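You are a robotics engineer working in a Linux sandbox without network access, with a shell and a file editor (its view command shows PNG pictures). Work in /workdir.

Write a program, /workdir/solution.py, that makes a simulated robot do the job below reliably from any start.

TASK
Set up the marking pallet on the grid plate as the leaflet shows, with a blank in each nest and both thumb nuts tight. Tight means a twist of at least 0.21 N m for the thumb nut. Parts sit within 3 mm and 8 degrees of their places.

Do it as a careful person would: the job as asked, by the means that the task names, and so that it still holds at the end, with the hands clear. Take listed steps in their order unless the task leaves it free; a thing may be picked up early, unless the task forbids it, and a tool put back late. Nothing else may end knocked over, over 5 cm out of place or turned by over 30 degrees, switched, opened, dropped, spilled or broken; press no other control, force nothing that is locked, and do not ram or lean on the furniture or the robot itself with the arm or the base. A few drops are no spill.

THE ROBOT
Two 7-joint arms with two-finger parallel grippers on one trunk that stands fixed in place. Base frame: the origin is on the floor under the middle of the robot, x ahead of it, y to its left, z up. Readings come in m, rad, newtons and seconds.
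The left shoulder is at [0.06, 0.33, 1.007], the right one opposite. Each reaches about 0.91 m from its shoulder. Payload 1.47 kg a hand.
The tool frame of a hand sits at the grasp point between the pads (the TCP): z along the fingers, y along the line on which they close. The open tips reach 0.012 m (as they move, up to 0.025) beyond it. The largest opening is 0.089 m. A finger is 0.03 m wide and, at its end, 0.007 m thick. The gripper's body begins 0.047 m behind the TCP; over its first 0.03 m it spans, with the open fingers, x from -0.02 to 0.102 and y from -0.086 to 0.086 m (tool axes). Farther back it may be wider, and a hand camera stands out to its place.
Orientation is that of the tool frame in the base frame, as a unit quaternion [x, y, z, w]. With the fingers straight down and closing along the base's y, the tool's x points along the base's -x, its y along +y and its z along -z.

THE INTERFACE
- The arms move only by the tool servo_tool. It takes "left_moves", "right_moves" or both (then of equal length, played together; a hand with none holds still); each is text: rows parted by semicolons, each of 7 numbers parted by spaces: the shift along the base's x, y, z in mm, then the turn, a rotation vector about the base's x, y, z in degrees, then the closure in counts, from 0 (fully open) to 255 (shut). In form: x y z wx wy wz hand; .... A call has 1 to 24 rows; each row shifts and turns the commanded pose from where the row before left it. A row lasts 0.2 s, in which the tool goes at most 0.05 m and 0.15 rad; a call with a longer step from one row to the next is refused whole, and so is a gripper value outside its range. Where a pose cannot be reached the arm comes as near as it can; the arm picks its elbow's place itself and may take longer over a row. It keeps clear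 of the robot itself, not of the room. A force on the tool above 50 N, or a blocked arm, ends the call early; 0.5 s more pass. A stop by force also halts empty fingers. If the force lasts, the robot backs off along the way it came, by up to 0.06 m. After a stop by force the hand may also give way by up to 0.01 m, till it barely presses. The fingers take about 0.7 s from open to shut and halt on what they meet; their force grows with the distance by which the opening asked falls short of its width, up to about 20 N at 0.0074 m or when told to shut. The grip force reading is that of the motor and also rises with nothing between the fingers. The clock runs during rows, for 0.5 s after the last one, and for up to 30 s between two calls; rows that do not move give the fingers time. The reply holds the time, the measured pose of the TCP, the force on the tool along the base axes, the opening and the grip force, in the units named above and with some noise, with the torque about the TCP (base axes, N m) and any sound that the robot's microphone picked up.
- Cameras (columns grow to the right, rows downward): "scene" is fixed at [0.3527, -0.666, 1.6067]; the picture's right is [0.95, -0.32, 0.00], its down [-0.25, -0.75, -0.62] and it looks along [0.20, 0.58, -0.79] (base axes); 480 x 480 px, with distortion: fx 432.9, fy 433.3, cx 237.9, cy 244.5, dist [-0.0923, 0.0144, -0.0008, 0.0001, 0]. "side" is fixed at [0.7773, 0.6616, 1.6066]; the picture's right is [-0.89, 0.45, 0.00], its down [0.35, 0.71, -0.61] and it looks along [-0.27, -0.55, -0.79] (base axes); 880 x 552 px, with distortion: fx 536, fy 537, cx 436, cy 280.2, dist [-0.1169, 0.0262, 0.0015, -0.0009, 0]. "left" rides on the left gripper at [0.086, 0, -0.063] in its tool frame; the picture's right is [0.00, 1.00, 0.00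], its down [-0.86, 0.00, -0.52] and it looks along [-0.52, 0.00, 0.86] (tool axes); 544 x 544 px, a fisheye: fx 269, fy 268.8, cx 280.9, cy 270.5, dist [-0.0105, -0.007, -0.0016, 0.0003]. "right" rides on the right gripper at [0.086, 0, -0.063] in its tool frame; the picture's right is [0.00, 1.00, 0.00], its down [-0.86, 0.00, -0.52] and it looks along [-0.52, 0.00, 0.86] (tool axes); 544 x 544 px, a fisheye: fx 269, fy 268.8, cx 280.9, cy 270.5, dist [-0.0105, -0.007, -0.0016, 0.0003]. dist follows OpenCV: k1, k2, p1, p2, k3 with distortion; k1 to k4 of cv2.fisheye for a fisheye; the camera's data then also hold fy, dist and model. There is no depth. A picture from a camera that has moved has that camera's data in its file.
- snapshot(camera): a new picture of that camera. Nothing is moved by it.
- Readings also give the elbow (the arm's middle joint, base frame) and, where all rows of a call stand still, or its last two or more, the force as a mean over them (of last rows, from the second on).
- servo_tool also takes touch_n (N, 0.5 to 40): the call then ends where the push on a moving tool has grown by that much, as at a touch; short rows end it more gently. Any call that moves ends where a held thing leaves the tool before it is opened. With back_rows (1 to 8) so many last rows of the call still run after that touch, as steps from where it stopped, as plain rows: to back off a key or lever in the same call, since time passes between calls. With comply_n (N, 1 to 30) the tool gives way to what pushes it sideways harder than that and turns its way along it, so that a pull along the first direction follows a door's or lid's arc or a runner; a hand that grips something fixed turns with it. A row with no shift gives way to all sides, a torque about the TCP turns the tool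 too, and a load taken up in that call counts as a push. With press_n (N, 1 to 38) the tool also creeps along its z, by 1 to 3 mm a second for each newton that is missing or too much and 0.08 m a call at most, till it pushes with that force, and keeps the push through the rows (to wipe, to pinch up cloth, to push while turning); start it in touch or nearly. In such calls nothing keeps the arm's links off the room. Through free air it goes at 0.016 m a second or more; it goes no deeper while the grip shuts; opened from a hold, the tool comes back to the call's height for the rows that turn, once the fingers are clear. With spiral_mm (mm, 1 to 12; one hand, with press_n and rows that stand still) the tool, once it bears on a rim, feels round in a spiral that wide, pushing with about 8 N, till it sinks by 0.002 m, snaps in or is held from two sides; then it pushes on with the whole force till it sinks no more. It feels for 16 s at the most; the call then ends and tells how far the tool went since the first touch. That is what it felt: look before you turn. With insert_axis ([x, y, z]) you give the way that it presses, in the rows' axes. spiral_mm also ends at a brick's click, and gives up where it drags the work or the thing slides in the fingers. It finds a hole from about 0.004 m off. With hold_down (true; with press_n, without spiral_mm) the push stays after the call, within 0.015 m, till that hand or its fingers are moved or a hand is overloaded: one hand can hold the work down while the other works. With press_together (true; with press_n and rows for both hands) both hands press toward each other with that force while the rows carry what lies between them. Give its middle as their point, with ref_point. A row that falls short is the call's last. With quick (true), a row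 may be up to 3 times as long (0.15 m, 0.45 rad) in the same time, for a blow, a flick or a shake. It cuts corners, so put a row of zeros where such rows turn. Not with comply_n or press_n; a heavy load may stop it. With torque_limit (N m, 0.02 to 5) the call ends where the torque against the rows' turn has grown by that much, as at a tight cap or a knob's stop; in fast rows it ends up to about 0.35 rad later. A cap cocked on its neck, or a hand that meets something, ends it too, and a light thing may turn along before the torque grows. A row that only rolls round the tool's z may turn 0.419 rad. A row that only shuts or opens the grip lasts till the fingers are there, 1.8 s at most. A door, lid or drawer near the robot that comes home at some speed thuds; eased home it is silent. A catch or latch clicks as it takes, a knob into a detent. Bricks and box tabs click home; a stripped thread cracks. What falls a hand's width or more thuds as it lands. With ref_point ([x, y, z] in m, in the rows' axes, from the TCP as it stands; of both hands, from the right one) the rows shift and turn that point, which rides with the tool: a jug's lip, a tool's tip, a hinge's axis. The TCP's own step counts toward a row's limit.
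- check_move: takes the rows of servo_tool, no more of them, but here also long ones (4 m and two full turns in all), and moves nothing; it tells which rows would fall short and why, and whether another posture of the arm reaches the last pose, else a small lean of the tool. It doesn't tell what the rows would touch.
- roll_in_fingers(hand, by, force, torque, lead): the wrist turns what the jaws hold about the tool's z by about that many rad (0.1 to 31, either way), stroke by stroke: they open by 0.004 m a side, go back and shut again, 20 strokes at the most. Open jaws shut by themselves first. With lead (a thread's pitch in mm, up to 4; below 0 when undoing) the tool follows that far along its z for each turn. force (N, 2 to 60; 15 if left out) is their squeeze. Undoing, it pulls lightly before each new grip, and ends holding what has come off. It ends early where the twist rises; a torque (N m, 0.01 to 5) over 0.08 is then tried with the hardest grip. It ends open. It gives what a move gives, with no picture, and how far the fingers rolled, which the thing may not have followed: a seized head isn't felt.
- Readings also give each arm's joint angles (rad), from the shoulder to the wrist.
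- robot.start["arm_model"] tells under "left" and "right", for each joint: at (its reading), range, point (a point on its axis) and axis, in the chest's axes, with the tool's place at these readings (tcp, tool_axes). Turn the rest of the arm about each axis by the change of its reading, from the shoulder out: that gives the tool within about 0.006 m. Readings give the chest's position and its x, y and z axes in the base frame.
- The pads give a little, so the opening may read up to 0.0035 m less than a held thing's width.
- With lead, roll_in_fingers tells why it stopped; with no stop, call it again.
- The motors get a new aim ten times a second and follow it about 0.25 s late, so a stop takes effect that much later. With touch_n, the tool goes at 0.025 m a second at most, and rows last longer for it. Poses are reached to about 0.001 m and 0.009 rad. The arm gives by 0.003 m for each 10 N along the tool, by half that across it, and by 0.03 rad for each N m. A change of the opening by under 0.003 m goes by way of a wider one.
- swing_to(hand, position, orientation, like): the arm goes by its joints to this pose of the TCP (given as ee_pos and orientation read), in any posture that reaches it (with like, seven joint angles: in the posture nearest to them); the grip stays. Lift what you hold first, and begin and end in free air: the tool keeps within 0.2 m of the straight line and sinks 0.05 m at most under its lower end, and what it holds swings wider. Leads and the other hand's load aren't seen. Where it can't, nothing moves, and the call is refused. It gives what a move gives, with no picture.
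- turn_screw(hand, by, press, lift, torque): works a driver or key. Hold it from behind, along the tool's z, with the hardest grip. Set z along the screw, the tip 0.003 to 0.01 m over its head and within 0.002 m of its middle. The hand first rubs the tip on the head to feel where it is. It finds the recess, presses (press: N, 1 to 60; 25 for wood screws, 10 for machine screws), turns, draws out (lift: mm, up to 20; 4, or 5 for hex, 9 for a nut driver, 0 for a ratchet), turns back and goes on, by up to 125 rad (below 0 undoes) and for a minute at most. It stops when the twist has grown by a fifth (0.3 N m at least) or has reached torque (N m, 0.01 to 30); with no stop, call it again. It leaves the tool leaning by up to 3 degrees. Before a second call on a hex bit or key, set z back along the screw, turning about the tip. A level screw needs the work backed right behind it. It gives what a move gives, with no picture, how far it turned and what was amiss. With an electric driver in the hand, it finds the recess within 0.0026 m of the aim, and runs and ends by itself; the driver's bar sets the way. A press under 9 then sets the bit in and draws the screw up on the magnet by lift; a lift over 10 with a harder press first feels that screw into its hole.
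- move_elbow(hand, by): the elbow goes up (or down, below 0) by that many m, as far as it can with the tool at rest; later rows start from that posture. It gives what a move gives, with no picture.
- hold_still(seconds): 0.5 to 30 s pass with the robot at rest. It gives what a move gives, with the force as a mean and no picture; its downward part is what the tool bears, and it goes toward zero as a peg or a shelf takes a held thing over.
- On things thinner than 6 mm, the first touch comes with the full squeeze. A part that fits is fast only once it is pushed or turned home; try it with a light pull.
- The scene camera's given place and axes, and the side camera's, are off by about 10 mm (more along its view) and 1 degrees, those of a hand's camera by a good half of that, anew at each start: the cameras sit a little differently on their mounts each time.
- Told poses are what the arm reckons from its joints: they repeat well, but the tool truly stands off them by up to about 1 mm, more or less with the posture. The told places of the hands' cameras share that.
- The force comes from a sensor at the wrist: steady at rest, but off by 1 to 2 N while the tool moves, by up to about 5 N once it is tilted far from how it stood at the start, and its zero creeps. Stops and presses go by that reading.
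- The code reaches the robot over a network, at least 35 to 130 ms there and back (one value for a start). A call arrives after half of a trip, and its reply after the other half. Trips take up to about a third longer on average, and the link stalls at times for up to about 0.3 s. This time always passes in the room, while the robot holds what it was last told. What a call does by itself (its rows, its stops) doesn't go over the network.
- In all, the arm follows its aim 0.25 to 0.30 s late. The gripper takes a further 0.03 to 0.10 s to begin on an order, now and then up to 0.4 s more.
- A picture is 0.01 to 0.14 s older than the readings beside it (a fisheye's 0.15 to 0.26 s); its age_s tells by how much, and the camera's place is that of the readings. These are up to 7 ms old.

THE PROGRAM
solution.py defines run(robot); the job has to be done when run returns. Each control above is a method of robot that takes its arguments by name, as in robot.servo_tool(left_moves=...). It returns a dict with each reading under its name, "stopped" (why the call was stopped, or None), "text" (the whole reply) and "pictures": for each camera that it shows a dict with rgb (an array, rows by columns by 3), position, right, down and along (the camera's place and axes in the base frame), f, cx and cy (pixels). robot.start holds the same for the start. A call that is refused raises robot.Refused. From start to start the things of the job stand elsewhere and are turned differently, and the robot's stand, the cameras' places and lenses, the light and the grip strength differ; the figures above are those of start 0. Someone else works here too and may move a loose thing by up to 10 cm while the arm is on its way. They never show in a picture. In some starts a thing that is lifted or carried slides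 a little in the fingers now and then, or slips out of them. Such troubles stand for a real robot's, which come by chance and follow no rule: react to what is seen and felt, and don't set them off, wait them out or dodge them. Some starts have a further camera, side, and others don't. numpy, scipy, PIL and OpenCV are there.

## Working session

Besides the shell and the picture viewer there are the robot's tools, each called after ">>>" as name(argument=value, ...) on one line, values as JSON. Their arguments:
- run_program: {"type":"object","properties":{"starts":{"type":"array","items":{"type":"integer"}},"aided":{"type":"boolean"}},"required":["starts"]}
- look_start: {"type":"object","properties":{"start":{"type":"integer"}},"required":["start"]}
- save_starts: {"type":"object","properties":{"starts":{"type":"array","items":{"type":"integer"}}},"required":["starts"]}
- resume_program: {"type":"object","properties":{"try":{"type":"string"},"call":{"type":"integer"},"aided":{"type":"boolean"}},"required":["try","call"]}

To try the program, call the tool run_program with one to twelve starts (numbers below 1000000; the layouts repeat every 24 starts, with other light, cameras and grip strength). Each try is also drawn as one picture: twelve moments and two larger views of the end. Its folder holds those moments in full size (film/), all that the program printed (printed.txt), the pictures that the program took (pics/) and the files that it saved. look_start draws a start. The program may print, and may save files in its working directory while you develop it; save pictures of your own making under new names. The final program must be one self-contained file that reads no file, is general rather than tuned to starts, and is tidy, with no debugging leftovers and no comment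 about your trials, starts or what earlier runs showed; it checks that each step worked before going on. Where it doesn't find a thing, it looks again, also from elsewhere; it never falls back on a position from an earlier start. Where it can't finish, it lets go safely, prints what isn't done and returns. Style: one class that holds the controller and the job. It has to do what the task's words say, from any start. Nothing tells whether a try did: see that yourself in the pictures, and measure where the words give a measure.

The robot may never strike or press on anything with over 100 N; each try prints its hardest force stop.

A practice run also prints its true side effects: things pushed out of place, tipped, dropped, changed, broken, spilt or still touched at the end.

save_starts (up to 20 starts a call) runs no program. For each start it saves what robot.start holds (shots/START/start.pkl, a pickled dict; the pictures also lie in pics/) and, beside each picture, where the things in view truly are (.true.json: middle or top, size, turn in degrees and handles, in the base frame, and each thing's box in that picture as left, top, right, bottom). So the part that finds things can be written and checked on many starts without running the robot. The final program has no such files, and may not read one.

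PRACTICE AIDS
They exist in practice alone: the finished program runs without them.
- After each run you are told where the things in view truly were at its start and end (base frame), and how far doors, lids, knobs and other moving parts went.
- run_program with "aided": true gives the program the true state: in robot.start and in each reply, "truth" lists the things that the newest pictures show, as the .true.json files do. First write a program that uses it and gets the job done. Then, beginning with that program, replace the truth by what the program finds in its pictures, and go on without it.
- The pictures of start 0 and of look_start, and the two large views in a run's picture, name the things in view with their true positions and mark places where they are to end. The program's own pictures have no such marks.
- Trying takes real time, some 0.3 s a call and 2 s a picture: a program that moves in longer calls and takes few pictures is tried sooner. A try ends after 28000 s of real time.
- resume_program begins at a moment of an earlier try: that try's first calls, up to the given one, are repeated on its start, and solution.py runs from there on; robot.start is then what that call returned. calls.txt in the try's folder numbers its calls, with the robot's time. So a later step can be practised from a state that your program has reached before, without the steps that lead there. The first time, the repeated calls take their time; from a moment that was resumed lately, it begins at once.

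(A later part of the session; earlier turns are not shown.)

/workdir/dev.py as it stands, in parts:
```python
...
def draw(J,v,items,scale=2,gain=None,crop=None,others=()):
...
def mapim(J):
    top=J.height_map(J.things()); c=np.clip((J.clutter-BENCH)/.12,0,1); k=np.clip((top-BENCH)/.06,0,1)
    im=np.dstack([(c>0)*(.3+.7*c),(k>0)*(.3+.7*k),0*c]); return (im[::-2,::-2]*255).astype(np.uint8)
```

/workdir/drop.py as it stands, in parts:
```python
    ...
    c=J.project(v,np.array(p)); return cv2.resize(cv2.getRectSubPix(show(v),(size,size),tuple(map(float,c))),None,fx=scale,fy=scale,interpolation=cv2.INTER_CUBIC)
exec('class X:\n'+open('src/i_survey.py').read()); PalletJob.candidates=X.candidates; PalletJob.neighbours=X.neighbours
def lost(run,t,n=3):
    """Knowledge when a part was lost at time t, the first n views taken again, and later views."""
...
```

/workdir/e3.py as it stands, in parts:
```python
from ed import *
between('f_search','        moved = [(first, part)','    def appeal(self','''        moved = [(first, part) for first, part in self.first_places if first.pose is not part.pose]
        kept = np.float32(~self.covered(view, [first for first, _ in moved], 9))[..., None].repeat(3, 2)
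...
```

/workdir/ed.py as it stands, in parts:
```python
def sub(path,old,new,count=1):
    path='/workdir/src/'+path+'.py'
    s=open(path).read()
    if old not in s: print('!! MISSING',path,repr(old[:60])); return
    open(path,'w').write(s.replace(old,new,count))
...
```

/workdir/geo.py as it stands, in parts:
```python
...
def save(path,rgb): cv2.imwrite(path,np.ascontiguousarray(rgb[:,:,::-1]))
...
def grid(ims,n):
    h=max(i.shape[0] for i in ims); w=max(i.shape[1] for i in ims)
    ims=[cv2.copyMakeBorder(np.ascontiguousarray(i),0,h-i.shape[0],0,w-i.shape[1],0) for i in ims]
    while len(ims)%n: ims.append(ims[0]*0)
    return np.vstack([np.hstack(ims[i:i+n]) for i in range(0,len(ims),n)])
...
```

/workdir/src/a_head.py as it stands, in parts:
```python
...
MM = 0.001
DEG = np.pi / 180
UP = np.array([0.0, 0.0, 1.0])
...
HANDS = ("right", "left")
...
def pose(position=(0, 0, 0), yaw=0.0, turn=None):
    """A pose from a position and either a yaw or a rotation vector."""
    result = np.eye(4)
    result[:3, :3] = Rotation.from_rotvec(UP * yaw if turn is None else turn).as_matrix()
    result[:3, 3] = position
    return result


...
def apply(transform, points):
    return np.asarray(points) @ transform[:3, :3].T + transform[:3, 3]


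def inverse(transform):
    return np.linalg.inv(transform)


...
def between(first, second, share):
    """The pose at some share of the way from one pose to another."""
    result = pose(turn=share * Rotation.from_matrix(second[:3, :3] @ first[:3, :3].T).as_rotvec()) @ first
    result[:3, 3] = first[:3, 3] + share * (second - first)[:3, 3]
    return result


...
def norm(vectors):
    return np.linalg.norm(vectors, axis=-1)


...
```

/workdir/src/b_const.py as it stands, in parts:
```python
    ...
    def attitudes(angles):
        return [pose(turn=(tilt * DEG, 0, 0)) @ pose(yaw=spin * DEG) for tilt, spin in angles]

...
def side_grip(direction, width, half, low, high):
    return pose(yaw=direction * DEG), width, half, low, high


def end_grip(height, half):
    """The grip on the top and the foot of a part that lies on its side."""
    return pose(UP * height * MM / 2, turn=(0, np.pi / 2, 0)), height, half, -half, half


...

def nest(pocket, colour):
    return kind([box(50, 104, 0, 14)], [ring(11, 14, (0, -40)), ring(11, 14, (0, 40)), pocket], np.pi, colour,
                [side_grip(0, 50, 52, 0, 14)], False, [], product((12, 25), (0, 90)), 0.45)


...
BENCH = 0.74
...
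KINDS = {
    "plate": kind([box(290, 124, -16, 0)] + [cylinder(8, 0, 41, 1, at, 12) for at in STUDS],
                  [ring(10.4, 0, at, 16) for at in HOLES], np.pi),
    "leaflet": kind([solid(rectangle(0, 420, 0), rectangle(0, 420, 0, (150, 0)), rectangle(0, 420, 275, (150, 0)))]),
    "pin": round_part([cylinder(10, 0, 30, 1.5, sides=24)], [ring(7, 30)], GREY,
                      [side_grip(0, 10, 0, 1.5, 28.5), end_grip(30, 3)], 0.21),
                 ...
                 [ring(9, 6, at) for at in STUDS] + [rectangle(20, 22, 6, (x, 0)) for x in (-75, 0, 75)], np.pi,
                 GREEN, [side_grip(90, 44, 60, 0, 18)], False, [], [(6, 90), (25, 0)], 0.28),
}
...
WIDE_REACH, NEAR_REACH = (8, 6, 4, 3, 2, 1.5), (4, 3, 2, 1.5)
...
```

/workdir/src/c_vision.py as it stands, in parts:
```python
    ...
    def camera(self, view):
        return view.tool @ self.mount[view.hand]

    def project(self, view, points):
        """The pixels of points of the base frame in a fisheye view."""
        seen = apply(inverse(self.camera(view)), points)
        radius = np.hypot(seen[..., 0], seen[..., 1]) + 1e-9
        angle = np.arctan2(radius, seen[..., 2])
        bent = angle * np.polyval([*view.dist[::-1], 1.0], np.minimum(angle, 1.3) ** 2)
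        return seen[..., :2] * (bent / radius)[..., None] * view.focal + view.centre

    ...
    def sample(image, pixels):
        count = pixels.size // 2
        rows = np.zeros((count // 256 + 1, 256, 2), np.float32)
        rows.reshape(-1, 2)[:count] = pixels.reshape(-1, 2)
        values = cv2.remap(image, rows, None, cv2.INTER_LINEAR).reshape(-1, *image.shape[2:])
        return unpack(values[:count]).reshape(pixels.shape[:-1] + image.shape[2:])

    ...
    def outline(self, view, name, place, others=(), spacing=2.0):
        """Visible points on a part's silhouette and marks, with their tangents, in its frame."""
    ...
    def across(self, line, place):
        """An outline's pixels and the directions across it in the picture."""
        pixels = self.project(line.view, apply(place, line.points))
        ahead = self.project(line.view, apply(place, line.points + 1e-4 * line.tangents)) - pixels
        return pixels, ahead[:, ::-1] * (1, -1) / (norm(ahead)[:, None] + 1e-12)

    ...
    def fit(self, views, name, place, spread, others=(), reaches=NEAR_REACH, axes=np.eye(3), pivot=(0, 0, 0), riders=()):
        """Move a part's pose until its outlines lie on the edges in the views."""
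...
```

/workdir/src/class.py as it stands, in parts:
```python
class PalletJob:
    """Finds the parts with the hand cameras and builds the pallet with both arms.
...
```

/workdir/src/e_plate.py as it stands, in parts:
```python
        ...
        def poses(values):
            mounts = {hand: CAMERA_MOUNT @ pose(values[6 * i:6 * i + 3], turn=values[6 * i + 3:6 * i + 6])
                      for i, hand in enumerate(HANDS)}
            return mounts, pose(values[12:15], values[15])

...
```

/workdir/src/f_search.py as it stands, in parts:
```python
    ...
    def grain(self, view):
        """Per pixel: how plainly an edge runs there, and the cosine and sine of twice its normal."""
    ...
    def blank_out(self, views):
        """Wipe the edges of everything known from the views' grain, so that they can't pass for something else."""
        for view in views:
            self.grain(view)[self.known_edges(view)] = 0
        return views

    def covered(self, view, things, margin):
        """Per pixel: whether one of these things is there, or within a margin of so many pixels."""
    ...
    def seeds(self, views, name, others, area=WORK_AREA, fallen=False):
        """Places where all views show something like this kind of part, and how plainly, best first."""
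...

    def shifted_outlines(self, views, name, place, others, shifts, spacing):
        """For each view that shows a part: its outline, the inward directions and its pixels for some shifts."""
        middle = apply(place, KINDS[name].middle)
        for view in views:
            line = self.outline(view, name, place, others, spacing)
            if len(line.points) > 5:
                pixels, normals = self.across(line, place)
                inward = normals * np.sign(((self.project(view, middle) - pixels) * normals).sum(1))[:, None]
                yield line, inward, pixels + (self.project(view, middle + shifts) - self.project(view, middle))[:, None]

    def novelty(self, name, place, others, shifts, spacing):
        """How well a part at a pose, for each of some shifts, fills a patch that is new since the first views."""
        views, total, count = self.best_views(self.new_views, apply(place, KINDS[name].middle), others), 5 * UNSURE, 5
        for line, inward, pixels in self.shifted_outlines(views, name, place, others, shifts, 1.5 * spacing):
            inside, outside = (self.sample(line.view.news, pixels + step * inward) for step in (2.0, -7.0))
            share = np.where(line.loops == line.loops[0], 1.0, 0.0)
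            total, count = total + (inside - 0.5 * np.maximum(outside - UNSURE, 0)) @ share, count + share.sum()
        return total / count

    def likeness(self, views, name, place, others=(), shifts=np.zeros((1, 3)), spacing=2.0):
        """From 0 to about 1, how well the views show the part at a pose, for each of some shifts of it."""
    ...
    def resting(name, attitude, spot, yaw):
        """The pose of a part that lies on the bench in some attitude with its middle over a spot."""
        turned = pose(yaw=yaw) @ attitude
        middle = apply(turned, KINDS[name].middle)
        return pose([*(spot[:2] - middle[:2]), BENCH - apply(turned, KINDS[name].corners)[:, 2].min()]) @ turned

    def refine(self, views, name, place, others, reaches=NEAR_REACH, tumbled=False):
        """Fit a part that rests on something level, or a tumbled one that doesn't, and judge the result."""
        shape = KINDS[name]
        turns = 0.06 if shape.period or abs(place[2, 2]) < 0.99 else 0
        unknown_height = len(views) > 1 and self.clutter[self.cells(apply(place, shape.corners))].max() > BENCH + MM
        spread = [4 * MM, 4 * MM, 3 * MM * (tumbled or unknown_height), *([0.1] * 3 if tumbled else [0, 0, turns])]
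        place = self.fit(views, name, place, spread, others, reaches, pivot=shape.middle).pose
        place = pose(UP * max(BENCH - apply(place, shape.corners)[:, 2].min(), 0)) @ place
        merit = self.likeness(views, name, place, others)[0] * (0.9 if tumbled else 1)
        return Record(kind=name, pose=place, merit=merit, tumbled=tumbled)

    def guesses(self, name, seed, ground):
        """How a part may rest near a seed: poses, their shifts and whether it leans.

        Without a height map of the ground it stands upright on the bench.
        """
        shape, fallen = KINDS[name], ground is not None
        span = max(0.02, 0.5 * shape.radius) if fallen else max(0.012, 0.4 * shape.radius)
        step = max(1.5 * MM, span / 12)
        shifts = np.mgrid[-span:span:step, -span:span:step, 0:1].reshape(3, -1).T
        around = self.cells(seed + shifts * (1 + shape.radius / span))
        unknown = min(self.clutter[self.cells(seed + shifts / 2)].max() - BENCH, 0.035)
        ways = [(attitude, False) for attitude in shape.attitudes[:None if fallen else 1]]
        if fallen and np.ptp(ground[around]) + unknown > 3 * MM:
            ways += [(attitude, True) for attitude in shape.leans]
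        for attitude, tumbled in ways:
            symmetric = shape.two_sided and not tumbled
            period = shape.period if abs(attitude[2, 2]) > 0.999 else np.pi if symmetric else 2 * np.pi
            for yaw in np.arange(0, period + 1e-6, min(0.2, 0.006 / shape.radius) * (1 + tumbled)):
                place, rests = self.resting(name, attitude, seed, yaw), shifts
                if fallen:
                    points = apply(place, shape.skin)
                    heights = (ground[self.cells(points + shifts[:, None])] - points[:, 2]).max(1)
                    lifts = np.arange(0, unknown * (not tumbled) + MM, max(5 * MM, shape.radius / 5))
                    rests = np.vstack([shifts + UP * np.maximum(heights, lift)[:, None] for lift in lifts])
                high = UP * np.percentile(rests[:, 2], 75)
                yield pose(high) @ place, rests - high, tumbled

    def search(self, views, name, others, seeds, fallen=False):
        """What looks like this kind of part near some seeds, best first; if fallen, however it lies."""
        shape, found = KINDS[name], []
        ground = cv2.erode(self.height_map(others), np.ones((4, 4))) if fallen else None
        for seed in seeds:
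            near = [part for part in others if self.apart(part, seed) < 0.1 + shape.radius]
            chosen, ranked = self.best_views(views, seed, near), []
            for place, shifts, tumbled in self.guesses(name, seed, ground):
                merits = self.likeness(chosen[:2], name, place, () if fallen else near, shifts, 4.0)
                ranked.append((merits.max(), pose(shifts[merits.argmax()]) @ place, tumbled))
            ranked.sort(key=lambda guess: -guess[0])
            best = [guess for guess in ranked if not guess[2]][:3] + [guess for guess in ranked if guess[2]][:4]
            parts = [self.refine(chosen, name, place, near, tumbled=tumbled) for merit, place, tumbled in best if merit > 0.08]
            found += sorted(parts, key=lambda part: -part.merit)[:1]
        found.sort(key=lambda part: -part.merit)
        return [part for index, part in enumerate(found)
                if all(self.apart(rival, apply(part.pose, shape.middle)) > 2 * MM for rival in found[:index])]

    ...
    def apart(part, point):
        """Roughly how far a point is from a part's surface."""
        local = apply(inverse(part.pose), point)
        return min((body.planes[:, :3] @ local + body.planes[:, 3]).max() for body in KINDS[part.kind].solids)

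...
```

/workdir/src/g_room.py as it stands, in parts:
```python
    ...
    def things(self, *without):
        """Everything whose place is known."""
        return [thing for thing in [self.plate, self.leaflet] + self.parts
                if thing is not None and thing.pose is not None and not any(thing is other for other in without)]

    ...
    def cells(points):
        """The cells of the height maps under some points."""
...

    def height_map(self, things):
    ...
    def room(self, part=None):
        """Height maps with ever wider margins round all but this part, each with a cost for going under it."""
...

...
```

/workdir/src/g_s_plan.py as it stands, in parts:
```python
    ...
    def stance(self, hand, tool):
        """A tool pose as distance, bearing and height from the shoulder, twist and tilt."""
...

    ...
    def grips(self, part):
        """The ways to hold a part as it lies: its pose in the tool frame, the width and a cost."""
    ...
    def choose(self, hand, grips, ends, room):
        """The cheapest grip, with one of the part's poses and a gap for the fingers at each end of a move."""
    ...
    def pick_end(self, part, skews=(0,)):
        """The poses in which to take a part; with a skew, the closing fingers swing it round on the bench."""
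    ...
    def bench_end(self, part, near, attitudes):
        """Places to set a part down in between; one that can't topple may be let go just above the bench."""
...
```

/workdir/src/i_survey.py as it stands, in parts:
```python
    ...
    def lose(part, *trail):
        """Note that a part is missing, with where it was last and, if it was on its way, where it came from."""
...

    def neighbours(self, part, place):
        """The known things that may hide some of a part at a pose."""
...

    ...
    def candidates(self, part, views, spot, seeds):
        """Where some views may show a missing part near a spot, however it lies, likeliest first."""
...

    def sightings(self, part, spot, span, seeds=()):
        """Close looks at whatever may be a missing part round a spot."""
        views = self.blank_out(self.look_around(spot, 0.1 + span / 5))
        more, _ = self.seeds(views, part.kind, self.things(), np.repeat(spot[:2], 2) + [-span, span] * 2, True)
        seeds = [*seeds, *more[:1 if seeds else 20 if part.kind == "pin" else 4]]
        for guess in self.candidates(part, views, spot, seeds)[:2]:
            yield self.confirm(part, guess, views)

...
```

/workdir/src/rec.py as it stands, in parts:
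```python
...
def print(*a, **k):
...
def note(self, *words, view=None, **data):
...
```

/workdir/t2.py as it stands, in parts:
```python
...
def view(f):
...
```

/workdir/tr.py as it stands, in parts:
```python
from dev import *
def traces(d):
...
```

View /workdir/v/a.png

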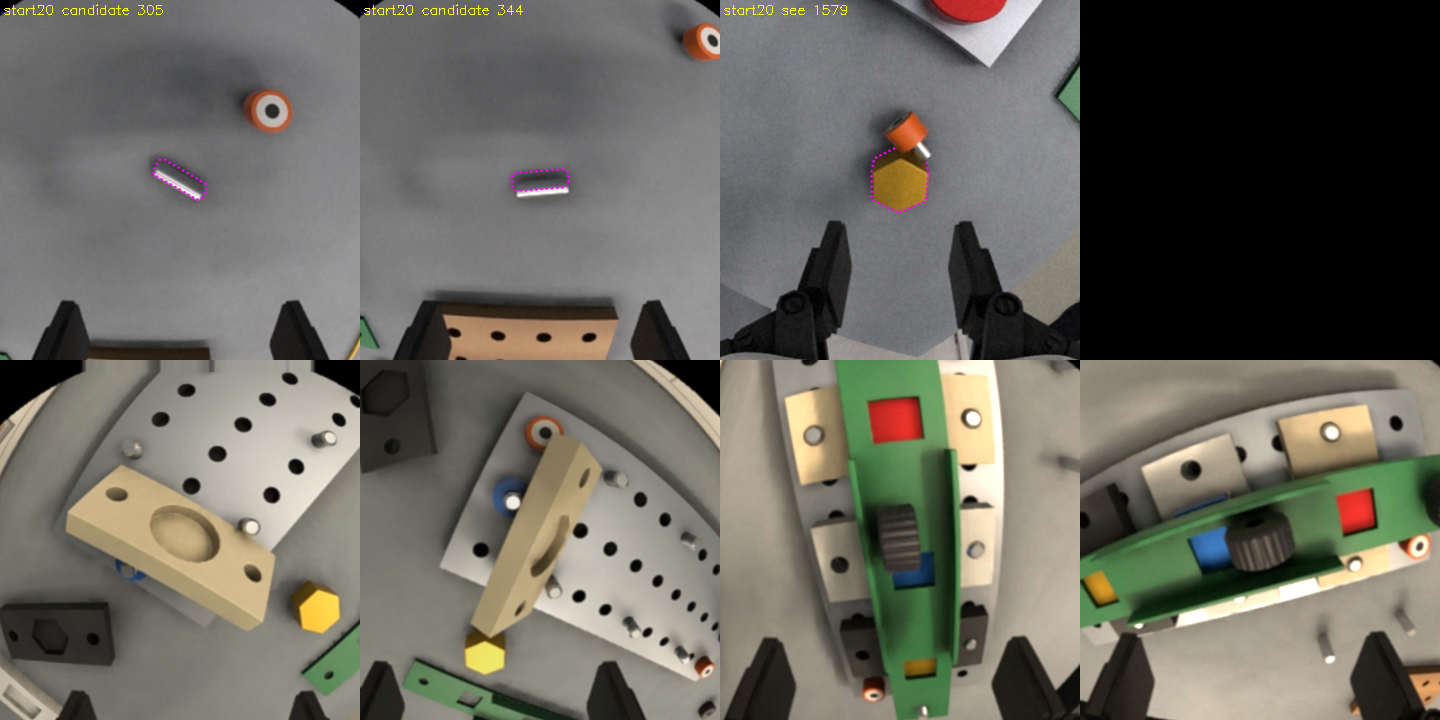

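```bash
cd /workdir; cp -r src src_bak3; cat dev.py | head -60; for k in mask "round nest" "oblong nest" "hexagon nest" "round blank" "oblong blank" "hexagon blank" target spacer pin nut; do echo "$k seat: $(cat runs/02[02]*/notes.txt | grep " seat $k " | awk '{print $NF}' | sort -n | awk '{a[NR]=$1} END{print NR, a[1],a[2],a[3],a[4],"med",a[int(NR/2)]}')   see: $(cat runs/02[02]*/notes.txt | grep " see $k " | awk '{print $NF}' | sort -n | awk '{a[NR]=$1} END{print NR, a[1],a[2],a[3],a[4],a[5],a[6],"med",a[int(NR/2)]}')   held: $(cat runs/02[02]*/notes.txt | grep -A1 "PUT $k " | grep held | awk '{print $NF}' | sort -n | awk '{a[NR]=$1} END{print NR, a[1],a[2],a[3],"med",a[int(NR/2)]}')"; done
```

```text
import sys; sys.path.insert(0,'/workdir')
from geo import readlog, grid, save, truth, glob
import numpy as np, cv2
np.set_printoptions(suppress=True,precision=2,linewidth=170)
def source(parts,init=''):
    r=lambda n:open(f'/workdir/src/{n}.py').read()
    return r('a_head')+r('b_const')+'\nclass PalletJob:\n'+init+''.join(r(p) for p in parts)
INIT='''
    def __init__(self):
        self.mount={h:CAMERA_MOUNT.copy() for h in HANDS}; self.hand_shapes={}; self.new_views=[]
        self.shoulder={h:np.array([0.06,0.33*SIDE[h],1.007]) for h in HANDS}; self.refused={h:[] for h in HANDS}; self.busy=None; self.clutter=np.full(MAP_SIZE,BENCH,np.float32)
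'''
exec(source(sorted(f.split('/')[-1][:-3] for f in glob.glob('/workdir/src/[c-g]_*.py')),INIT),globals())
def views_of(d,J):
    V=[]
    for n,kw,r,t in readlog(d):
        if 'left_ee_pos' in r: J.now=r
        if n=='snapshot' and kw['camera'] in HANDS:
            v=J.make_view(kw['camera'],r['pictures'][kw['camera']]); v.raw=r['pictures'][kw['camera']]; v.t=J.now['time_s']; V.append(v)
    return V
def draw(J,v,items,scale=2,gain=None,crop=None,others=()):
    im=v.image*np.float32(gain or 120/np.median(v.image[100:400,100:440]))
    im=cv2.resize(np.clip(im,0,255).astype(np.uint8),None,fx=scale,fy=scale,interpolation=cv2.INTER_CUBIC)
    allp=[]
    for name,T in items:
        l=J.outline(v,name,T,others,spacing=max(1.5,5/scale))
        px=(J.project(v,apply(T,l.points))+0.5)*scale-0.5; allp.append(px)
        for p in px: cv2.circle(im,(int(p[0]*8),int(p[1]*8)),5,(255,0,255),-1,cv2.LINE_AA,3)
    if crop:
        px=np.vstack(allp); c=((px.min(0)+px.max(0))/2) if len(px) else (272*scale,272*scale)
        im=cv2.getRectSubPix(im,(crop,crop),(int(c[0])+.5,int(c[1])+.5))
    return im
def draw_hand(J,v,im,scale):
    for b in J.hand_shape(v.opening).solids:
        C=b.corners; H=ConvexHull(C)
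        for a in range(len(C)):
            for c in range(a):
                on=(np.abs(C[[a,c]]@b.planes[:,:3].T+b.planes[:,3])<1e-6).all(0).sum()
                if on>=2:
                    px=(J.project(v,apply(v.tool,np.linspace(C[a],C[c],12)))+.5)*scale-.5
                    cv2.polylines(im,[(px*8).astype(np.int32)],False,(255,255,0),1,cv2.LINE_AA,3)
import pickle
def load(s,start=True):
    d=f'runs/007_start{s}'; J=PalletJob(); V=views_of(d,J); J.mount,P=pickle.load(open(d+'/cal.pkl','rb'))
    J.now=readlog(d)[0][2]; S=[J.make_view(h,J.now['pictures'][h]) for h in HANDS]
    return J,V+S,P
def show(v,gain=None): return np.clip(v.image*(gain or 120/np.median(v.image[100:400,100:440])),0,255).astype(np.uint8)
NAMES={'locating pin':'pin','camera target':'target','cylinder cap':'round blank','spool cover':'oblong blank','gland blank':'hexagon blank','marking mask':'mask','grid plate':'plate','mask spacer':'spacer'}
def parts_of(s):
    return [Record(kind=NAMES.get(t['name'],t['name']),pose=pose([*t['centre'][:2],0.76 if t['name']=='grid plate' else 0.74],t['yaw']*DEG)) for t in truth(s)]
ALL=(0,1,3,5,7,8,10,11,13,15,19,22)
def world(s):
    J,V,P=load(s); K=[Record(**k) for k in pickle.load(open(f'runs/007_start{s}/known.pkl','rb'))]
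    J.plate,J.leaflet,J.parts=K[0],K[1],K[2:]
    if J.stripe_evidence(V,P)<0: J.plate.pose=P@pose(yaw=np.pi)
    return J,V
def mapim(J):
    top=J.height_map(J.things()); c=np.clip((J.clutter-BENCH)/.12,0,1); k=np.clip((top-BENCH)/.06,0,1)
    im=np.dstack([(c>0)*(.3+.7*c),(k>0)*(.3+.7*k),0*c]); return (im[::-2,::-2]*255).astype(np.uint8)
mask seat: 14 0.24 0.62 0.64 0.65 med 0.68   see: 17 0.36 0.47 0.56 0.65 0.66 0.67 med 0.7   held: 14 0.23 0.5 0.51 med 0.56
round nest seat: 17 0.49 0.62 0.64 0.67 med 0.74   see: 29 0.0 0.6 0.81 0.81 0.82 0.85 med 0.92   held: 17 0.55 0.68 0.72 med 0.78
oblong nest seat: 16 0.42 0.47 0.49 0.5 med 0.52   see: 26 0.62 0.82 0.84 0.85 0.86 0.87 med 0.89   held: 16 0.46 0.58 0.58 med 0.63
hexagon nest seat: 15 0.48 0.49 0.5 0.57 med 0.75   see: 29 0.33 0.39 0.39 0.39 0.45 0.46 med 0.59   held: 15 0.55 0.58 0.59 med 0.66
round blank seat: 12 0.64 0.64 0.64 0.65 med 0.65   see: 24 0.69 0.83 0.84 0.84 0.85 0.85 med 0.86   held: 23 0.18 0.55 0.6 med 0.69
oblong blank seat: 14 0.7 0.71 0.72 0.74 med 0.75   see: 26 0.29 0.39 0.72 0.75 0.75 0.76 med 0.81   held: 14 0.6 0.61 0.62 med 0.65
hexagon blank seat: 14 0.62 0.64 0.64 0.64 med 0.65   see: 28 0.05 0.06 0.11 0.13 0.17 0.28 med 0.78   held: 14 0.53 0.54 0.55 med 0.57
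target seat: 35 0.74 0.75 0.75 0.76 med 0.77   see: 58 0.1 0.5 0.51 0.52 0.55 0.56 med 0.74   held: 35 0.56 0.57 0.57 med 0.63
spacer seat: 37 0.26 0.48 0.53 0.55 med 0.69   see: 67 0.0 0.47 0.5 0.58 0.59 0.67 med 0.76   held: 37 0.41 0.43 0.43 med 0.56
pin seat: 109 0.22 0.22 0.23 0.24 med 0.48   see: 182 -0.07 -0.02 0.07 0.09 0.12 0.12 med 0.43   held: 109 0.14 0.17 0.17 med 0.32
nut seat: 0     med    see: 48 0.0 0.03 0.41 0.43 0.45 0.47 med 0.6   held: 29 0.41 0.47 0.5 med 0.64
```

```bash
cd /workdir; cat > t30.py <<'E'
from tr import *
flip=pose(UP*.014,turn=(np.pi,0,0)); R={}
for d in sorted(glob.glob('runs/022_*'))+sorted(glob.glob('runs/020_*'))[:5]:
    J,T=traces(d); J.new_views=[]
    for t in T:
        if 'nest' in t.kind and t.tag in('see','candidate','seat'):
            o=[x for x in t.things if x.kind!=t.kind]
            line=J.outline(t.view,t.kind,t.place,o)
            if len(line.points)<50: continue
            px,n=J.across(line,t.place); dbl=np.column_stack([n[:,0]**2-n[:,1]**2,2*n.prod(1)])
            m=(J.sample(J.grain(t.view),px)[...,1:]*dbl).sum(1)
            a,b=J.likeness([t.view],t.kind,t.place,o)[0],J.likeness([t.view],t.kind,t.place@flip,o)[0]
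            if b>.3: R.setdefault((t.kind,t.tag),[]).append((round(float(m[line.loops==3].mean()),2),round(float(a/b),2),d[9:],int(t.t)))
            t.view.tints=t.view.grain=None
for k,v in R.items(): print(k,len(v),sorted(v)[:4],'med',np.median([x[:2] for x in v],0).round(2).tolist(),'min ratio',sorted(x[1] for x in v)[:4])
E
python t30.py
```

```text
('round nest', 'see') 24 [(-0.0, 0.8, 'start9', 846), (0.72, 0.99, 'start14', 877), (0.85, 1.05, 'start20', 942), (0.9, 1.0, 'start127', 428)] med [0.93, 1.01] min ratio [0.8, 0.99, 1.0, 1.0]
('round nest', 'seat') 13 [(-0.0, 0.76, 'start9', 865), (0.71, 1.07, 'start14', 895), (0.78, 1.08, 'start122', 545), (0.85, 1.1, 'start20', 960)] med [0.92, 1.07] min ratio [0.76, 0.99, 1.06, 1.06]
('oblong nest', 'see') 21 [(0.83, 0.99, 'start127', 545), (0.85, 1.09, 'start12', 1272), (0.86, 1.0, 'start9', 869), (0.86, 1.04, 'start122', 549)] med [0.9, 1.02] min ratio [0.99, 0.99, 1.0, 1.0]
('oblong nest', 'candidate') 7 [(0.88, 0.99, 'start4', 1109), (0.92, 1.0, 'start20', 1012), (0.92, 1.0, 'start9', 917), (0.92, 1.12, 'start12', 1141)] med [0.92, 1.01] min ratio [0.99, 1.0, 1.0, 1.01]
('oblong nest', 'seat') 13 [(0.88, 1.1, 'start20', 1034), (0.89, 1.11, 'start14', 918), (0.9, 1.12, 'start6', 693), (0.91, 1.1, 'start127', 564)] med [0.92, 1.12] min ratio [1.08, 1.09, 1.1, 1.1]
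('hexagon nest', 'see') 26 [(0.36, 0.89, 'start4', 1442), (0.42, 1.05, 'start4', 1327), (0.43, 0.88, 'start4', 1209), (0.66, 1.01, 'start14', 923)] med [0.84, 1.06] min ratio [0.88, 0.89, 1.01, 1.01]
('hexagon nest', 'seat') 12 [(0.61, 0.93, 'start14', 941), (0.64, 0.99, 'start17', 1076), (0.65, 0.99, 'start20', 1290), (0.74, 0.94, 'start6', 718)] med [0.8, 0.98] min ratio [0.93, 0.94, 0.94, 0.96]
('round nest', 'candidate') 10 [(-0.01, 0.76, 'start9', 843), (0.93, 1.01, 'start122', 521), (0.93, 1.01, 'start127', 424), (0.93, 1.01, 'start4', 1021)] med [0.94, 1.01] min ratio [0.76, 1.01, 1.01, 1.01]
('hexagon nest', 'candidate') 13 [(0.71, 0.98, 'start4', 1378), (0.74, 1.0, 'start4', 1262), (0.76, 0.98, 'start4', 1578), (0.77, 1.0, 'start4', 1206)] med [0.84, 1.03] min ratio [0.98, 0.98, 0.99, 1.0]
```

```bash
cd /workdir; cat > t31.py <<'E'
from drop import *
J,part,W,L=lost('022_start4',599,0)
part.pose=J.resting('spacer',KINDS['spacer'].attitudes[1],np.array([.5575,.0248]),0); 
y=np.arctan2(24.8-31.8,557.5-545.6); part.pose=J.resting('spacer',KINDS['spacer'].attitudes[1],np.array([.5575,.0248]),y+np.pi/2); print(part.pose[:3,3]); part.tumbled=False
g=J.grips(part); room=J.room(part); print(len(g.held))
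e=J.bench_end(part,part.pose[:3,3],KINDS['spacer'].attitudes[:1]); print(np.unique(e.poses[:,:2,3].round(2),axis=0).tolist())
for h in HANDS:
    for n,ends in(('pick',[J.pick_end(part)]),('bench',[e]),('both',[J.pick_end(part),e])):
        t0=time.time(); m=J.choose(h,g,ends,room); print(h,n,m and (round(m.cost,1),[J.stance(h,x.tool)[3:]/DEG for x in m.ends]),round(time.time()-t0,1))
im=mapim(J); c=lambda p:(int((.8-p[1])*500),int((1.1-p[0])*500)); im=np.ascontiguousarray(im); cv2.circle(im,c((.5575,.0248)),5,(255,255,255),1)
J,part,W,L=lost('022_start14',1015); v=[v for v in L if v.news is None][2]
b=draw(J,v,[(t.kind,t.pose) for t in J.things() if t.kind=='nut'],1)
save('v/a.png',np.hstack([np.pad(im,((0,44),(0,0),(0,0))),b]))
E
python t31.py; grep -h "mask False" runs/0{17,19,20,22}*/notes.txt | awk '{print $4}' | sort | head -5 | tr '\n' ' '
```

```text
[0.55 0.03 0.75]
704
[[0.44, 0.04], [0.47, 0.39], [0.55, 0.14], [0.55, 0.2], [0.55, 0.26], [0.55, 0.32], [0.56, 0.03], [0.6, 0.39], [0.61, -0.01], [0.66, 0.4]]
right pick (np.float64(0.9), [array([24.04,  0.  ])]) 0.1
right bench (np.float64(3.3), [array([ 82.73, -28.  ])]) 0.1
right both None 0.1
left pick (np.float64(1.0), [array([1.06, 0.  ])]) 0.0
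left bench (np.float64(3.4), [array([ 89.65, -28.  ])]) 0.1
left both None 0.1
[0.64] [0.65] [0.65] [0.65] [0.66] 
```

View /workdir/v/a.png

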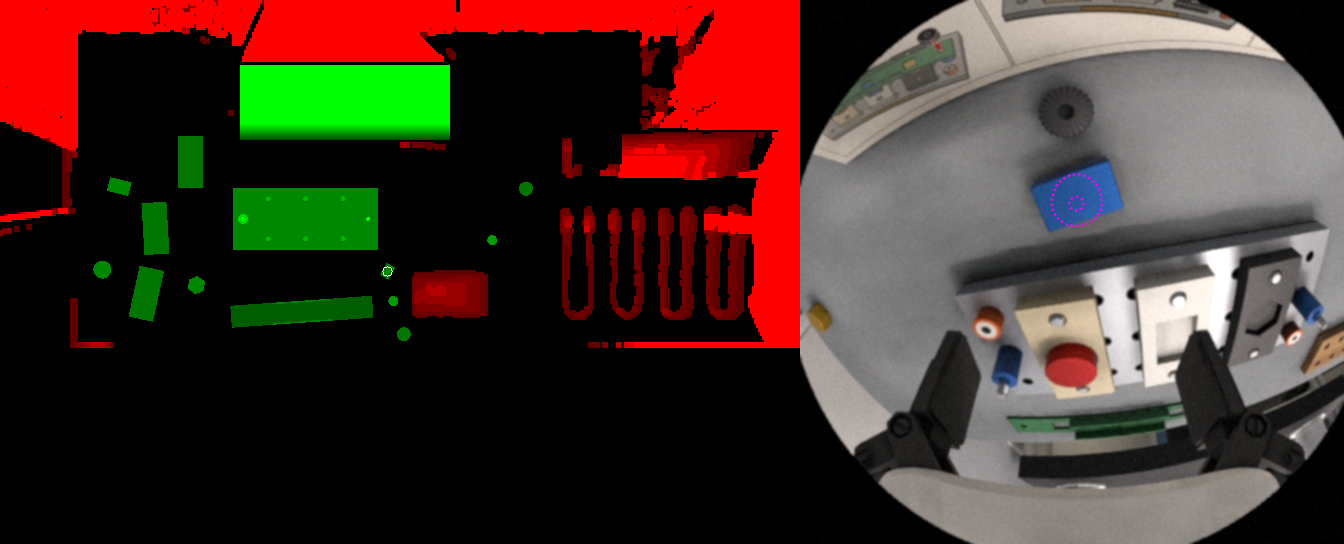

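```bash
cd /workdir; cat ed.py
python - <<'E'
from ed import *
sub('b_const','''                [side_grip(0, 50, 52, 0, 14)], False, [], product((12, 25), (0, 90)), 0.45)''','x') if False else None
sub('a_head','''                [side_grip(0, 50, 52, 0, 14)], False, [], product((12, 25), (0, 90)), 0.45)''',
'''                [side_grip(0, 50, 52, 0, 14), end_grip(14, 24)], False, [(90, 0), (90, 90)],
                [*product((12, 25), (0, 45, 90, 135)), (40, 90), (55, 90), (70, 90)], 0.45)''') if 'def nest' in open('src/a_head.py').read() else sub('b_const','''                [side_grip(0, 50, 52, 0, 14)], False, [], product((12, 25), (0, 90)), 0.45)''',
'''                [side_grip(0, 50, 52, 0, 14), end_grip(14, 24)], False, [(90, 0), (90, 90)],
                [*product((12, 25), (0, 45, 90, 135)), (40, 90), (55, 90), (70, 90)], 0.45)''')
sub('b_const','[(6, 90), (25, 0)], 0.28)','[(6, 90), (12, 0), (25, 0)], 0.45)')

between('f_search','    def refine(','    def guesses(','''    def refine(self, views, name, place, others, reaches=NEAR_REACH, tumbled=False):
        """Fit a part that rests on something level, or a tumbled one that doesn't, and judge the result."""
        shape = KINDS[name]
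        turns = 0.06 if shape.period or abs(place[2, 2]) < 0.99 else 0
        unknown_height = len(views) > 1 and self.clutter[self.cells(apply(place, shape.corners))].max() > BENCH + MM
        spread = [4 * MM, 4 * MM, 3 * MM * (tumbled or unknown_height), *([0.1] * 3 if tumbled else [0, 0, turns])]
        place = self.fit(views, name, place, spread, others, reaches, pivot=shape.middle).pose
        if name == "mask":
            place = self.fit(views, name, self.lengthwise(views, name, place, others), spread, others, pivot=shape.middle).pose
        if "nest" in name and views:
            place = self.pocket_side(views, name, place, others)
        place = pose(UP * max(BENCH - apply(place, shape.corners)[:, 2].min(), 0)) @ place
        merit = self.likeness(views, name, place, others)[0] * (0.9 if tumbled else 1)
        return Record(kind=name, pose=place, merit=merit, tumbled=tumbled)

    def lengthwise(self, views, name, place, others):
        """The likeliest pose along a long part's own length, which its long edges say nothing about."""
        fine, poses, merits = np.arange(-4, 4)[:, None] * MM * place[:3, 0], [], []
        for coarse in np.arange(-64, 65, 8) * MM:
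            poses += [pose(shift) @ place @ pose((coarse, 0, 0)) for shift in fine]
            merits += list(self.likeness(views, name, place @ pose((coarse, 0, 0)), others, fine, 3.0))
        return poses[int(np.argmax(merits))]

    def pocket_side(self, views, name, place, others):
        """A nest's pose with its pocket toward the camera, or away from it if the views show none."""
        flip, sight = pose(UP * KINDS[name].height, turn=(np.pi, 0, 0)), apply(inverse(place), self.camera(views[0])[:3, 3])
        if abs(sight[2]) < 0.5 * norm(sight):
            return place
        toward, away = (place, place @ flip) if sight[2] > 0 else (place @ flip, place)
        plain = self.likeness(views, name, toward, others)[0] < 0.86 * self.likeness(views, name, away, others)[0]
        return away if plain else toward

''')
sub('f_search','''    def guesses(self, name, seed, ground):
        """How a part may rest near a seed: poses, their shifts and whether it leans.

        Without a height map of the ground it stands upright on the bench.
        """
        shape, fallen = KINDS[name], ground is not None
''','''    def guesses(self, name, seed, grounds):
        """How a part may rest near a seed: poses, their shifts and whether it leans.

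        Without height maps of the ground it stands upright on the bench.
        """
        shape, fallen = KINDS[name], bool(grounds)
''')
sub('f_search','np.ptp(ground[around])','np.ptp(grounds[0][around])')
sub('f_search','''                    heights = (ground[self.cells(points + shifts[:, None])] - points[:, 2]).max(1)
                    lifts = np.arange(0, unknown * (not tumbled) + MM, max(5 * MM, shape.radius / 5))
                    rests = np.vstack([shifts + UP * np.maximum(heights, lift)[:, None] for lift in lifts])
''','''                    cells = self.cells(points + shifts[:, None])
                    heights = [(ground[cells] - points[:, 2]).max(1) for ground in grounds]
                    lifts = np.arange(0, unknown * (not tumbled) + MM, max(5 * MM, shape.radius / 5))
                    rests = np.unique(np.vstack([shifts + UP * np.maximum(height, lift)[:, None]
                                                 for height, lift in product(heights, lifts)]), axis=0)
''')
sub('f_search','''        ground = cv2.erode(self.height_map(others), np.ones((4, 4))) if fallen else None
''','''        grounds = [cv2.erode(self.height_map(others), np.ones((slack, slack))) for slack in (4, 12) if fallen]
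''')
sub('f_search','self.guesses(name, seed, ground):','self.guesses(name, seed, grounds):')
E
cat > t32.py <<'E'
from drop import *
import re
# offline benchmark: candidates + confirm from the logged views of each loss
def cases(run):
    out=[]; T=None
    for l in open('runs/'+run+'/notes.txt'):
        if 'TRUTH' in l: out.append([float(l.split()[0]),eval(l.split('TRUTH')[1].split('trail')[0])])
    return out
for a in sys.argv[1:]:
    run,t=a.split(':'); J,part,W,L=lost(run,float(t)); J.new_views=J.blank_out(W); t0=time.time()
    T=min(cases(run),key=lambda c:abs(c[0]-float(t)))[1]
    S,A=J.seeds(W,part.kind,J.things(),fallen=True); s=min(S[:4],key=lambda s:min(np.linalg.norm(s-x) for x in T)) if T else S[0]
    C=sorted([v for v in L if v.news is None and v.t>W[-1].t][:3],key=lambda v:v.t)
    if hasattr(J,'recheck'): J.recheck(C[:2],s)
    J.blank_out(C); F=J.candidates(part,C[:2],s,[s]); mid=lambda f:apply(f.pose,KINDS[part.kind].middle)
    fmt=lambda f:(round(float(f.merit),2),f.tumbled,(mid(f)/MM-(min(T,key=lambda x:np.linalg.norm(mid(f)-x)) if T else 0)*np.array(1000)).round().tolist(),round(np.arccos(f.pose[2,2])/DEG))
    print(a,part.kind,round(time.time()-t0),[fmt(f) for f in F[:2]])
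    if not F: continue
    G=J.search(C[::-1],part.kind,J.things(),[mid(F[0])],True); print('    3 views',round(time.time()-t0),[fmt(f) for f in G[:2]])
    f=max(G+F[:1],key=lambda f:f.merit); part.pose=f.pose; part.tumbled=f.tumbled; J.new_views=[]; t0=time.time()
    pickle.dump((J.plate,J.leaflet,J.parts,J.clutter[::4,::4],J.bench,J.mount,[p is part for p in J.parts].index(True)),open(f'v/case_{run}_{t}.pkl','wb'))
    ims=globals().setdefault('ims',[]); ims.append(draw(J,C[-1],[(part.kind,f.pose)],1.3,crop=270))
save('v/a.png',grid(ims,6))
E
timeout 560 python t32.py 022_start20:1310 022_start6:730 022_start22:686 022_start9:807 022_start9:1536 022_start17:619 022_start17:1113 022_start20:860 022_start4:1166 022_start20:1590
```

```text
def sub(path,old,new,count=1):
    path='/workdir/src/'+path+'.py'
    s=open(path).read()
    if old not in s: print('!! MISSING',path,repr(old[:60])); return
    open(path,'w').write(s.replace(old,new,count))
def between(path,a,b,new):
    path='/workdir/src/'+path+'.py'
    s=open(path).read()
    if a not in s or (b and b not in s[s.index(a):]): print('!! MISSING',path,repr(a[:50]),repr(b and b[:50])); return
    i=s.index(a); j=s.index(b,i) if b else len(s); open(path,'w').write(s[:i]+new+s[j:])
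022_start20:1310 round blank 2 [(0.48, True, [2.0, 0.0, 10.0], 66)]
    3 views 5 [(0.46, True, [4.0, 0.0, 8.0], 68)]
022_start6:730 round blank 3 [(0.96, True, [-0.0, -0.0, -2.0], 35)]
    3 views 5 [(1.0, True, [-0.0, -0.0, -1.0], 38)]
022_start22:686 round nest 34 []
022_start9:807 round nest 28 [(0.64, True, [-0.0, 0.0, 12.0], 167)]
    3 views 63 [(0.48, True, [9.0, -2.0, 10.0], 167)]
022_start9:1536 mask 31 [(0.7, False, [2.0, 1.0, 0.0], 0)]
    3 views 62 [(0.75, False, [2.0, 0.0, 0.0], 0)]
022_start17:619 target 3 [(0.62, False, [0.0, -0.0, 7.0], 90)]
    3 views 6 [(0.66, False, [-0.0, -0.0, 7.0], 90)]
022_start17:1113 oblong blank 7 [(0.64, True, [0.0, 4.0, 7.0], 60)]
    3 views 15 [(0.59, True, [2.0, 2.0, 19.0], 69)]
022_start20:860 target 3 [(0.64, False, [-1.0, 0.0, -0.0], 90)]
    3 views 6 [(0.68, False, [-1.0, 0.0, -0.0], 90)]
022_start4:1166 hexagon nest 26 [(0.76, True, [-0.0, 1.0, -0.0], 20)]
    3 views 54 [(0.8, True, [-0.0, 1.0, -0.0], 19)]
022_start20:1590 hexagon blank 3 [(0.58, False, [3.0, 1.0, 6.0], 90)]
    3 views 5 [(0.64, False, [1.0, 3.0, 6.0], 90)]
```

View /workdir/v/a.png

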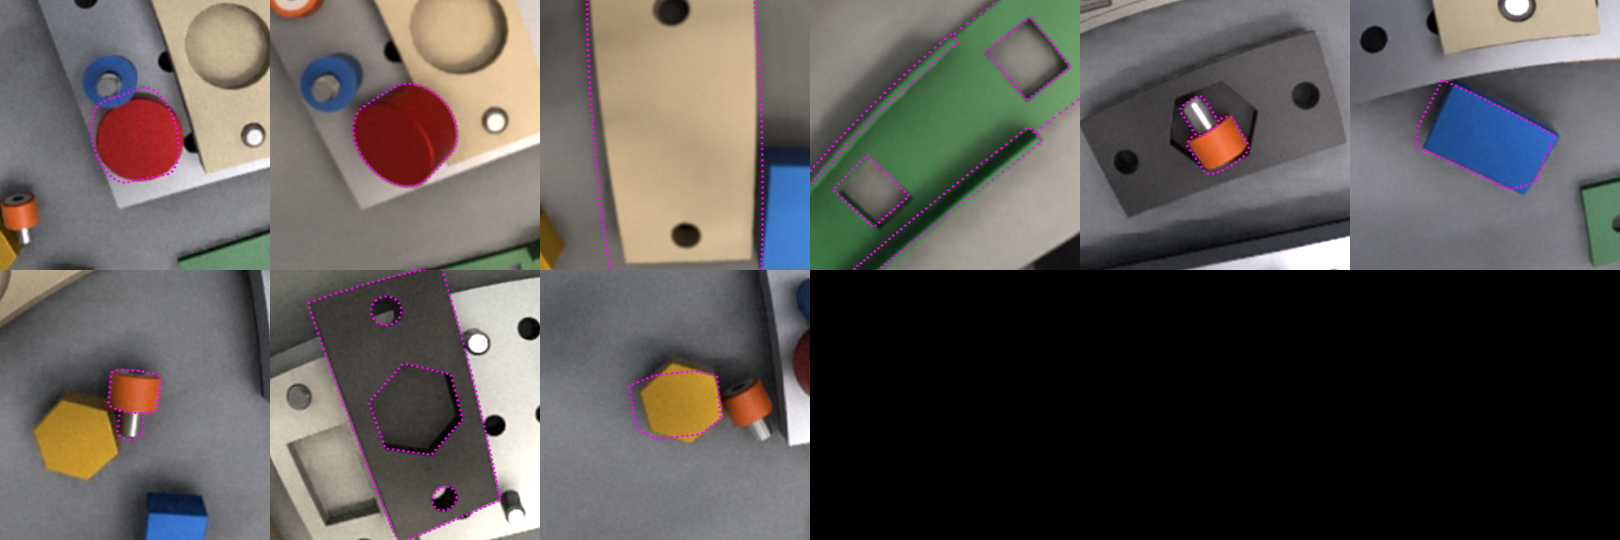

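```bash
cd /workdir; python - <<'E'
from ed import *
between('f_search','    def shifted_outlines(','    def novelty(','''    def shifted_outlines(self, views, name, place, others, shifts, spacing):
        """For each view that shows a part: its outline, the inward directions and its pixels for some shifts."""
        middle = apply(place, KINDS[name].middle)
        for view in views:
            line = self.outline(view, name, place, others, spacing)
            if len(line.points) > 5:
                (pixels, normals), steps = self.across(line, place), MM * np.eye(3)[:, None]
                inward = normals * np.sign(((self.project(view, middle) - pixels) * normals).sum(1))[:, None]
                # The outline moves with the part's middle and changes its form in step with the shift.
                form = pixels - self.project(view, middle)
                change = self.project(view, apply(place, line.points) + steps) - self.project(view, middle + steps) - form
                yield line, inward, self.project(view, middle + shifts)[:, None] + form + np.tensordot(shifts / MM, change, 1)

''')
sub('f_search','''        unknown_height = len(views) > 1 and self.clutter[self.cells(apply(place, shape.corners))].max() > BENCH + MM
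''','''        corners = apply(place, shape.corners)
        unknown_height = len(views) > 1 and max(self.clutter[self.cells(corners)].max(), corners[:, 2].min()) > BENCH + MM
''')
sub('f_search','''        """Fit a part that rests on something level, or a tumbled one that doesn't, and judge the result."""
        shape = KINDS[name]
        turns = 0.06 if shape.period or abs(place[2, 2]) < 0.99 else 0
        corners = apply(place, shape.corners)
''','''        """Fit a part that rests on something level, or a tumbled one that doesn't, and judge the result."""
        shape, corners = KINDS[name], apply(place, KINDS[name].corners)
        turns = 0.06 if shape.period or abs(place[2, 2]) < 0.99 else 0
''')
sub('i_survey','''    def sightings(self''','''    def recheck(self, views, spot):
        """Follow the loose parts round a spot, which a falling part may have knocked aside or covered."""
        for part in self.parts:
            if part.pose is not None and not part.seated and self.apart(part, spot) < 0.025 + KINDS[part.kind].radius / 4:
                spread = [4 * MM, 4 * MM, 0, 0, 0, 0.06 * bool(KINDS[part.kind].period)]
                found = self.fit(views, part.kind, part.pose, spread, self.neighbours(part, part.pose), WIDE_REACH)
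                self.note("  recheck", part.kind, found.change[[0, 1, 5]] / MM, round(found.support, 2), found.count)  # dev
                if found.support < 0.35:
                    self.clutter = np.maximum(self.clutter, self.height_map([part]))
                    self.lose(part, part.pose[:3, 3])
                elif norm(found.change[:2]) > 2 * MM:
                    part.pose = found.pose

    def sightings(self''')
E
cat >> drop.py <<'E'
for n in ('recheck','lose'): setattr(PalletJob,n,vars(X)[n])
PalletJob.note=lambda self,*w,**k: print('      ',*w)
E
timeout 560 python t32.py 022_start20:1310 022_start22:686 022_start9:807 022_start17:619 022_start17:1113 022_start20:1590 022_start14:1015 022_start20:860
```

```text
022_start20:1310 round blank 2 [(1.09, False, [0.0, 0.0, 1.0], 0)]
    3 views 4 [(1.06, False, [0.0, 0.0, 0.0], 0)]
022_start22:686 round nest 34 [(0.93, True, [-0.0, -0.0, -0.0], 57)]
    3 views 71 [(0.93, True, [-0.0, -0.0, -0.0], 57)]
         recheck oblong blank [-0.66 -1.99 17.48] 0.7 232
022_start9:807 round nest 27 [(1.39, False, [0.0, 0.0, 0.0], 180)]
    3 views 57 [(1.4, False, [0.0, 0.0, 0.0], 180)]
         recheck hexagon nest [ 0.44  0.21 -0.91] 0.83 766
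022_start17:619 target 3 [(0.78, False, [-0.0, 0.0, 1.0], 90)]
    3 views 6 [(0.8, False, [-0.0, 0.0, 1.0], 90)]
         recheck mask [ 0.49  0.15 -3.11] 0.7 848
022_start17:1113 oblong blank 7 [(1.13, False, [0.0, 0.0, 0.0], 0)]
    3 views 14 [(1.16, False, [-0.0, 0.0, 0.0], 0)]
         recheck target [-0.14 -2.7   0.  ] 0.12 204
022_start20:1590 hexagon blank 1 [(1.11, False, [-0.0, 0.0, 0.0], 0)]
    3 views 4 [(1.15, False, [0.0, 1.0, 0.0], 0)]
         recheck nut [2.82 1.39 0.  ] 0.18 182
022_start14:1015 oblong blank 7 [(1.08, False, [0.0, -0.0, 0.0], 0)]
    3 views 14 [(1.08, False, [0.0, -0.0, 0.0], 0)]
         recheck hexagon blank [  0.33   0.2  -11.95] 0.74 174
022_start20:860 target 3 [(0.63, False, [-1.0, 1.0, -0.0], 90)]
    3 views 7 [(0.68, False, [-1.0, 0.0, -0.0], 90)]
```

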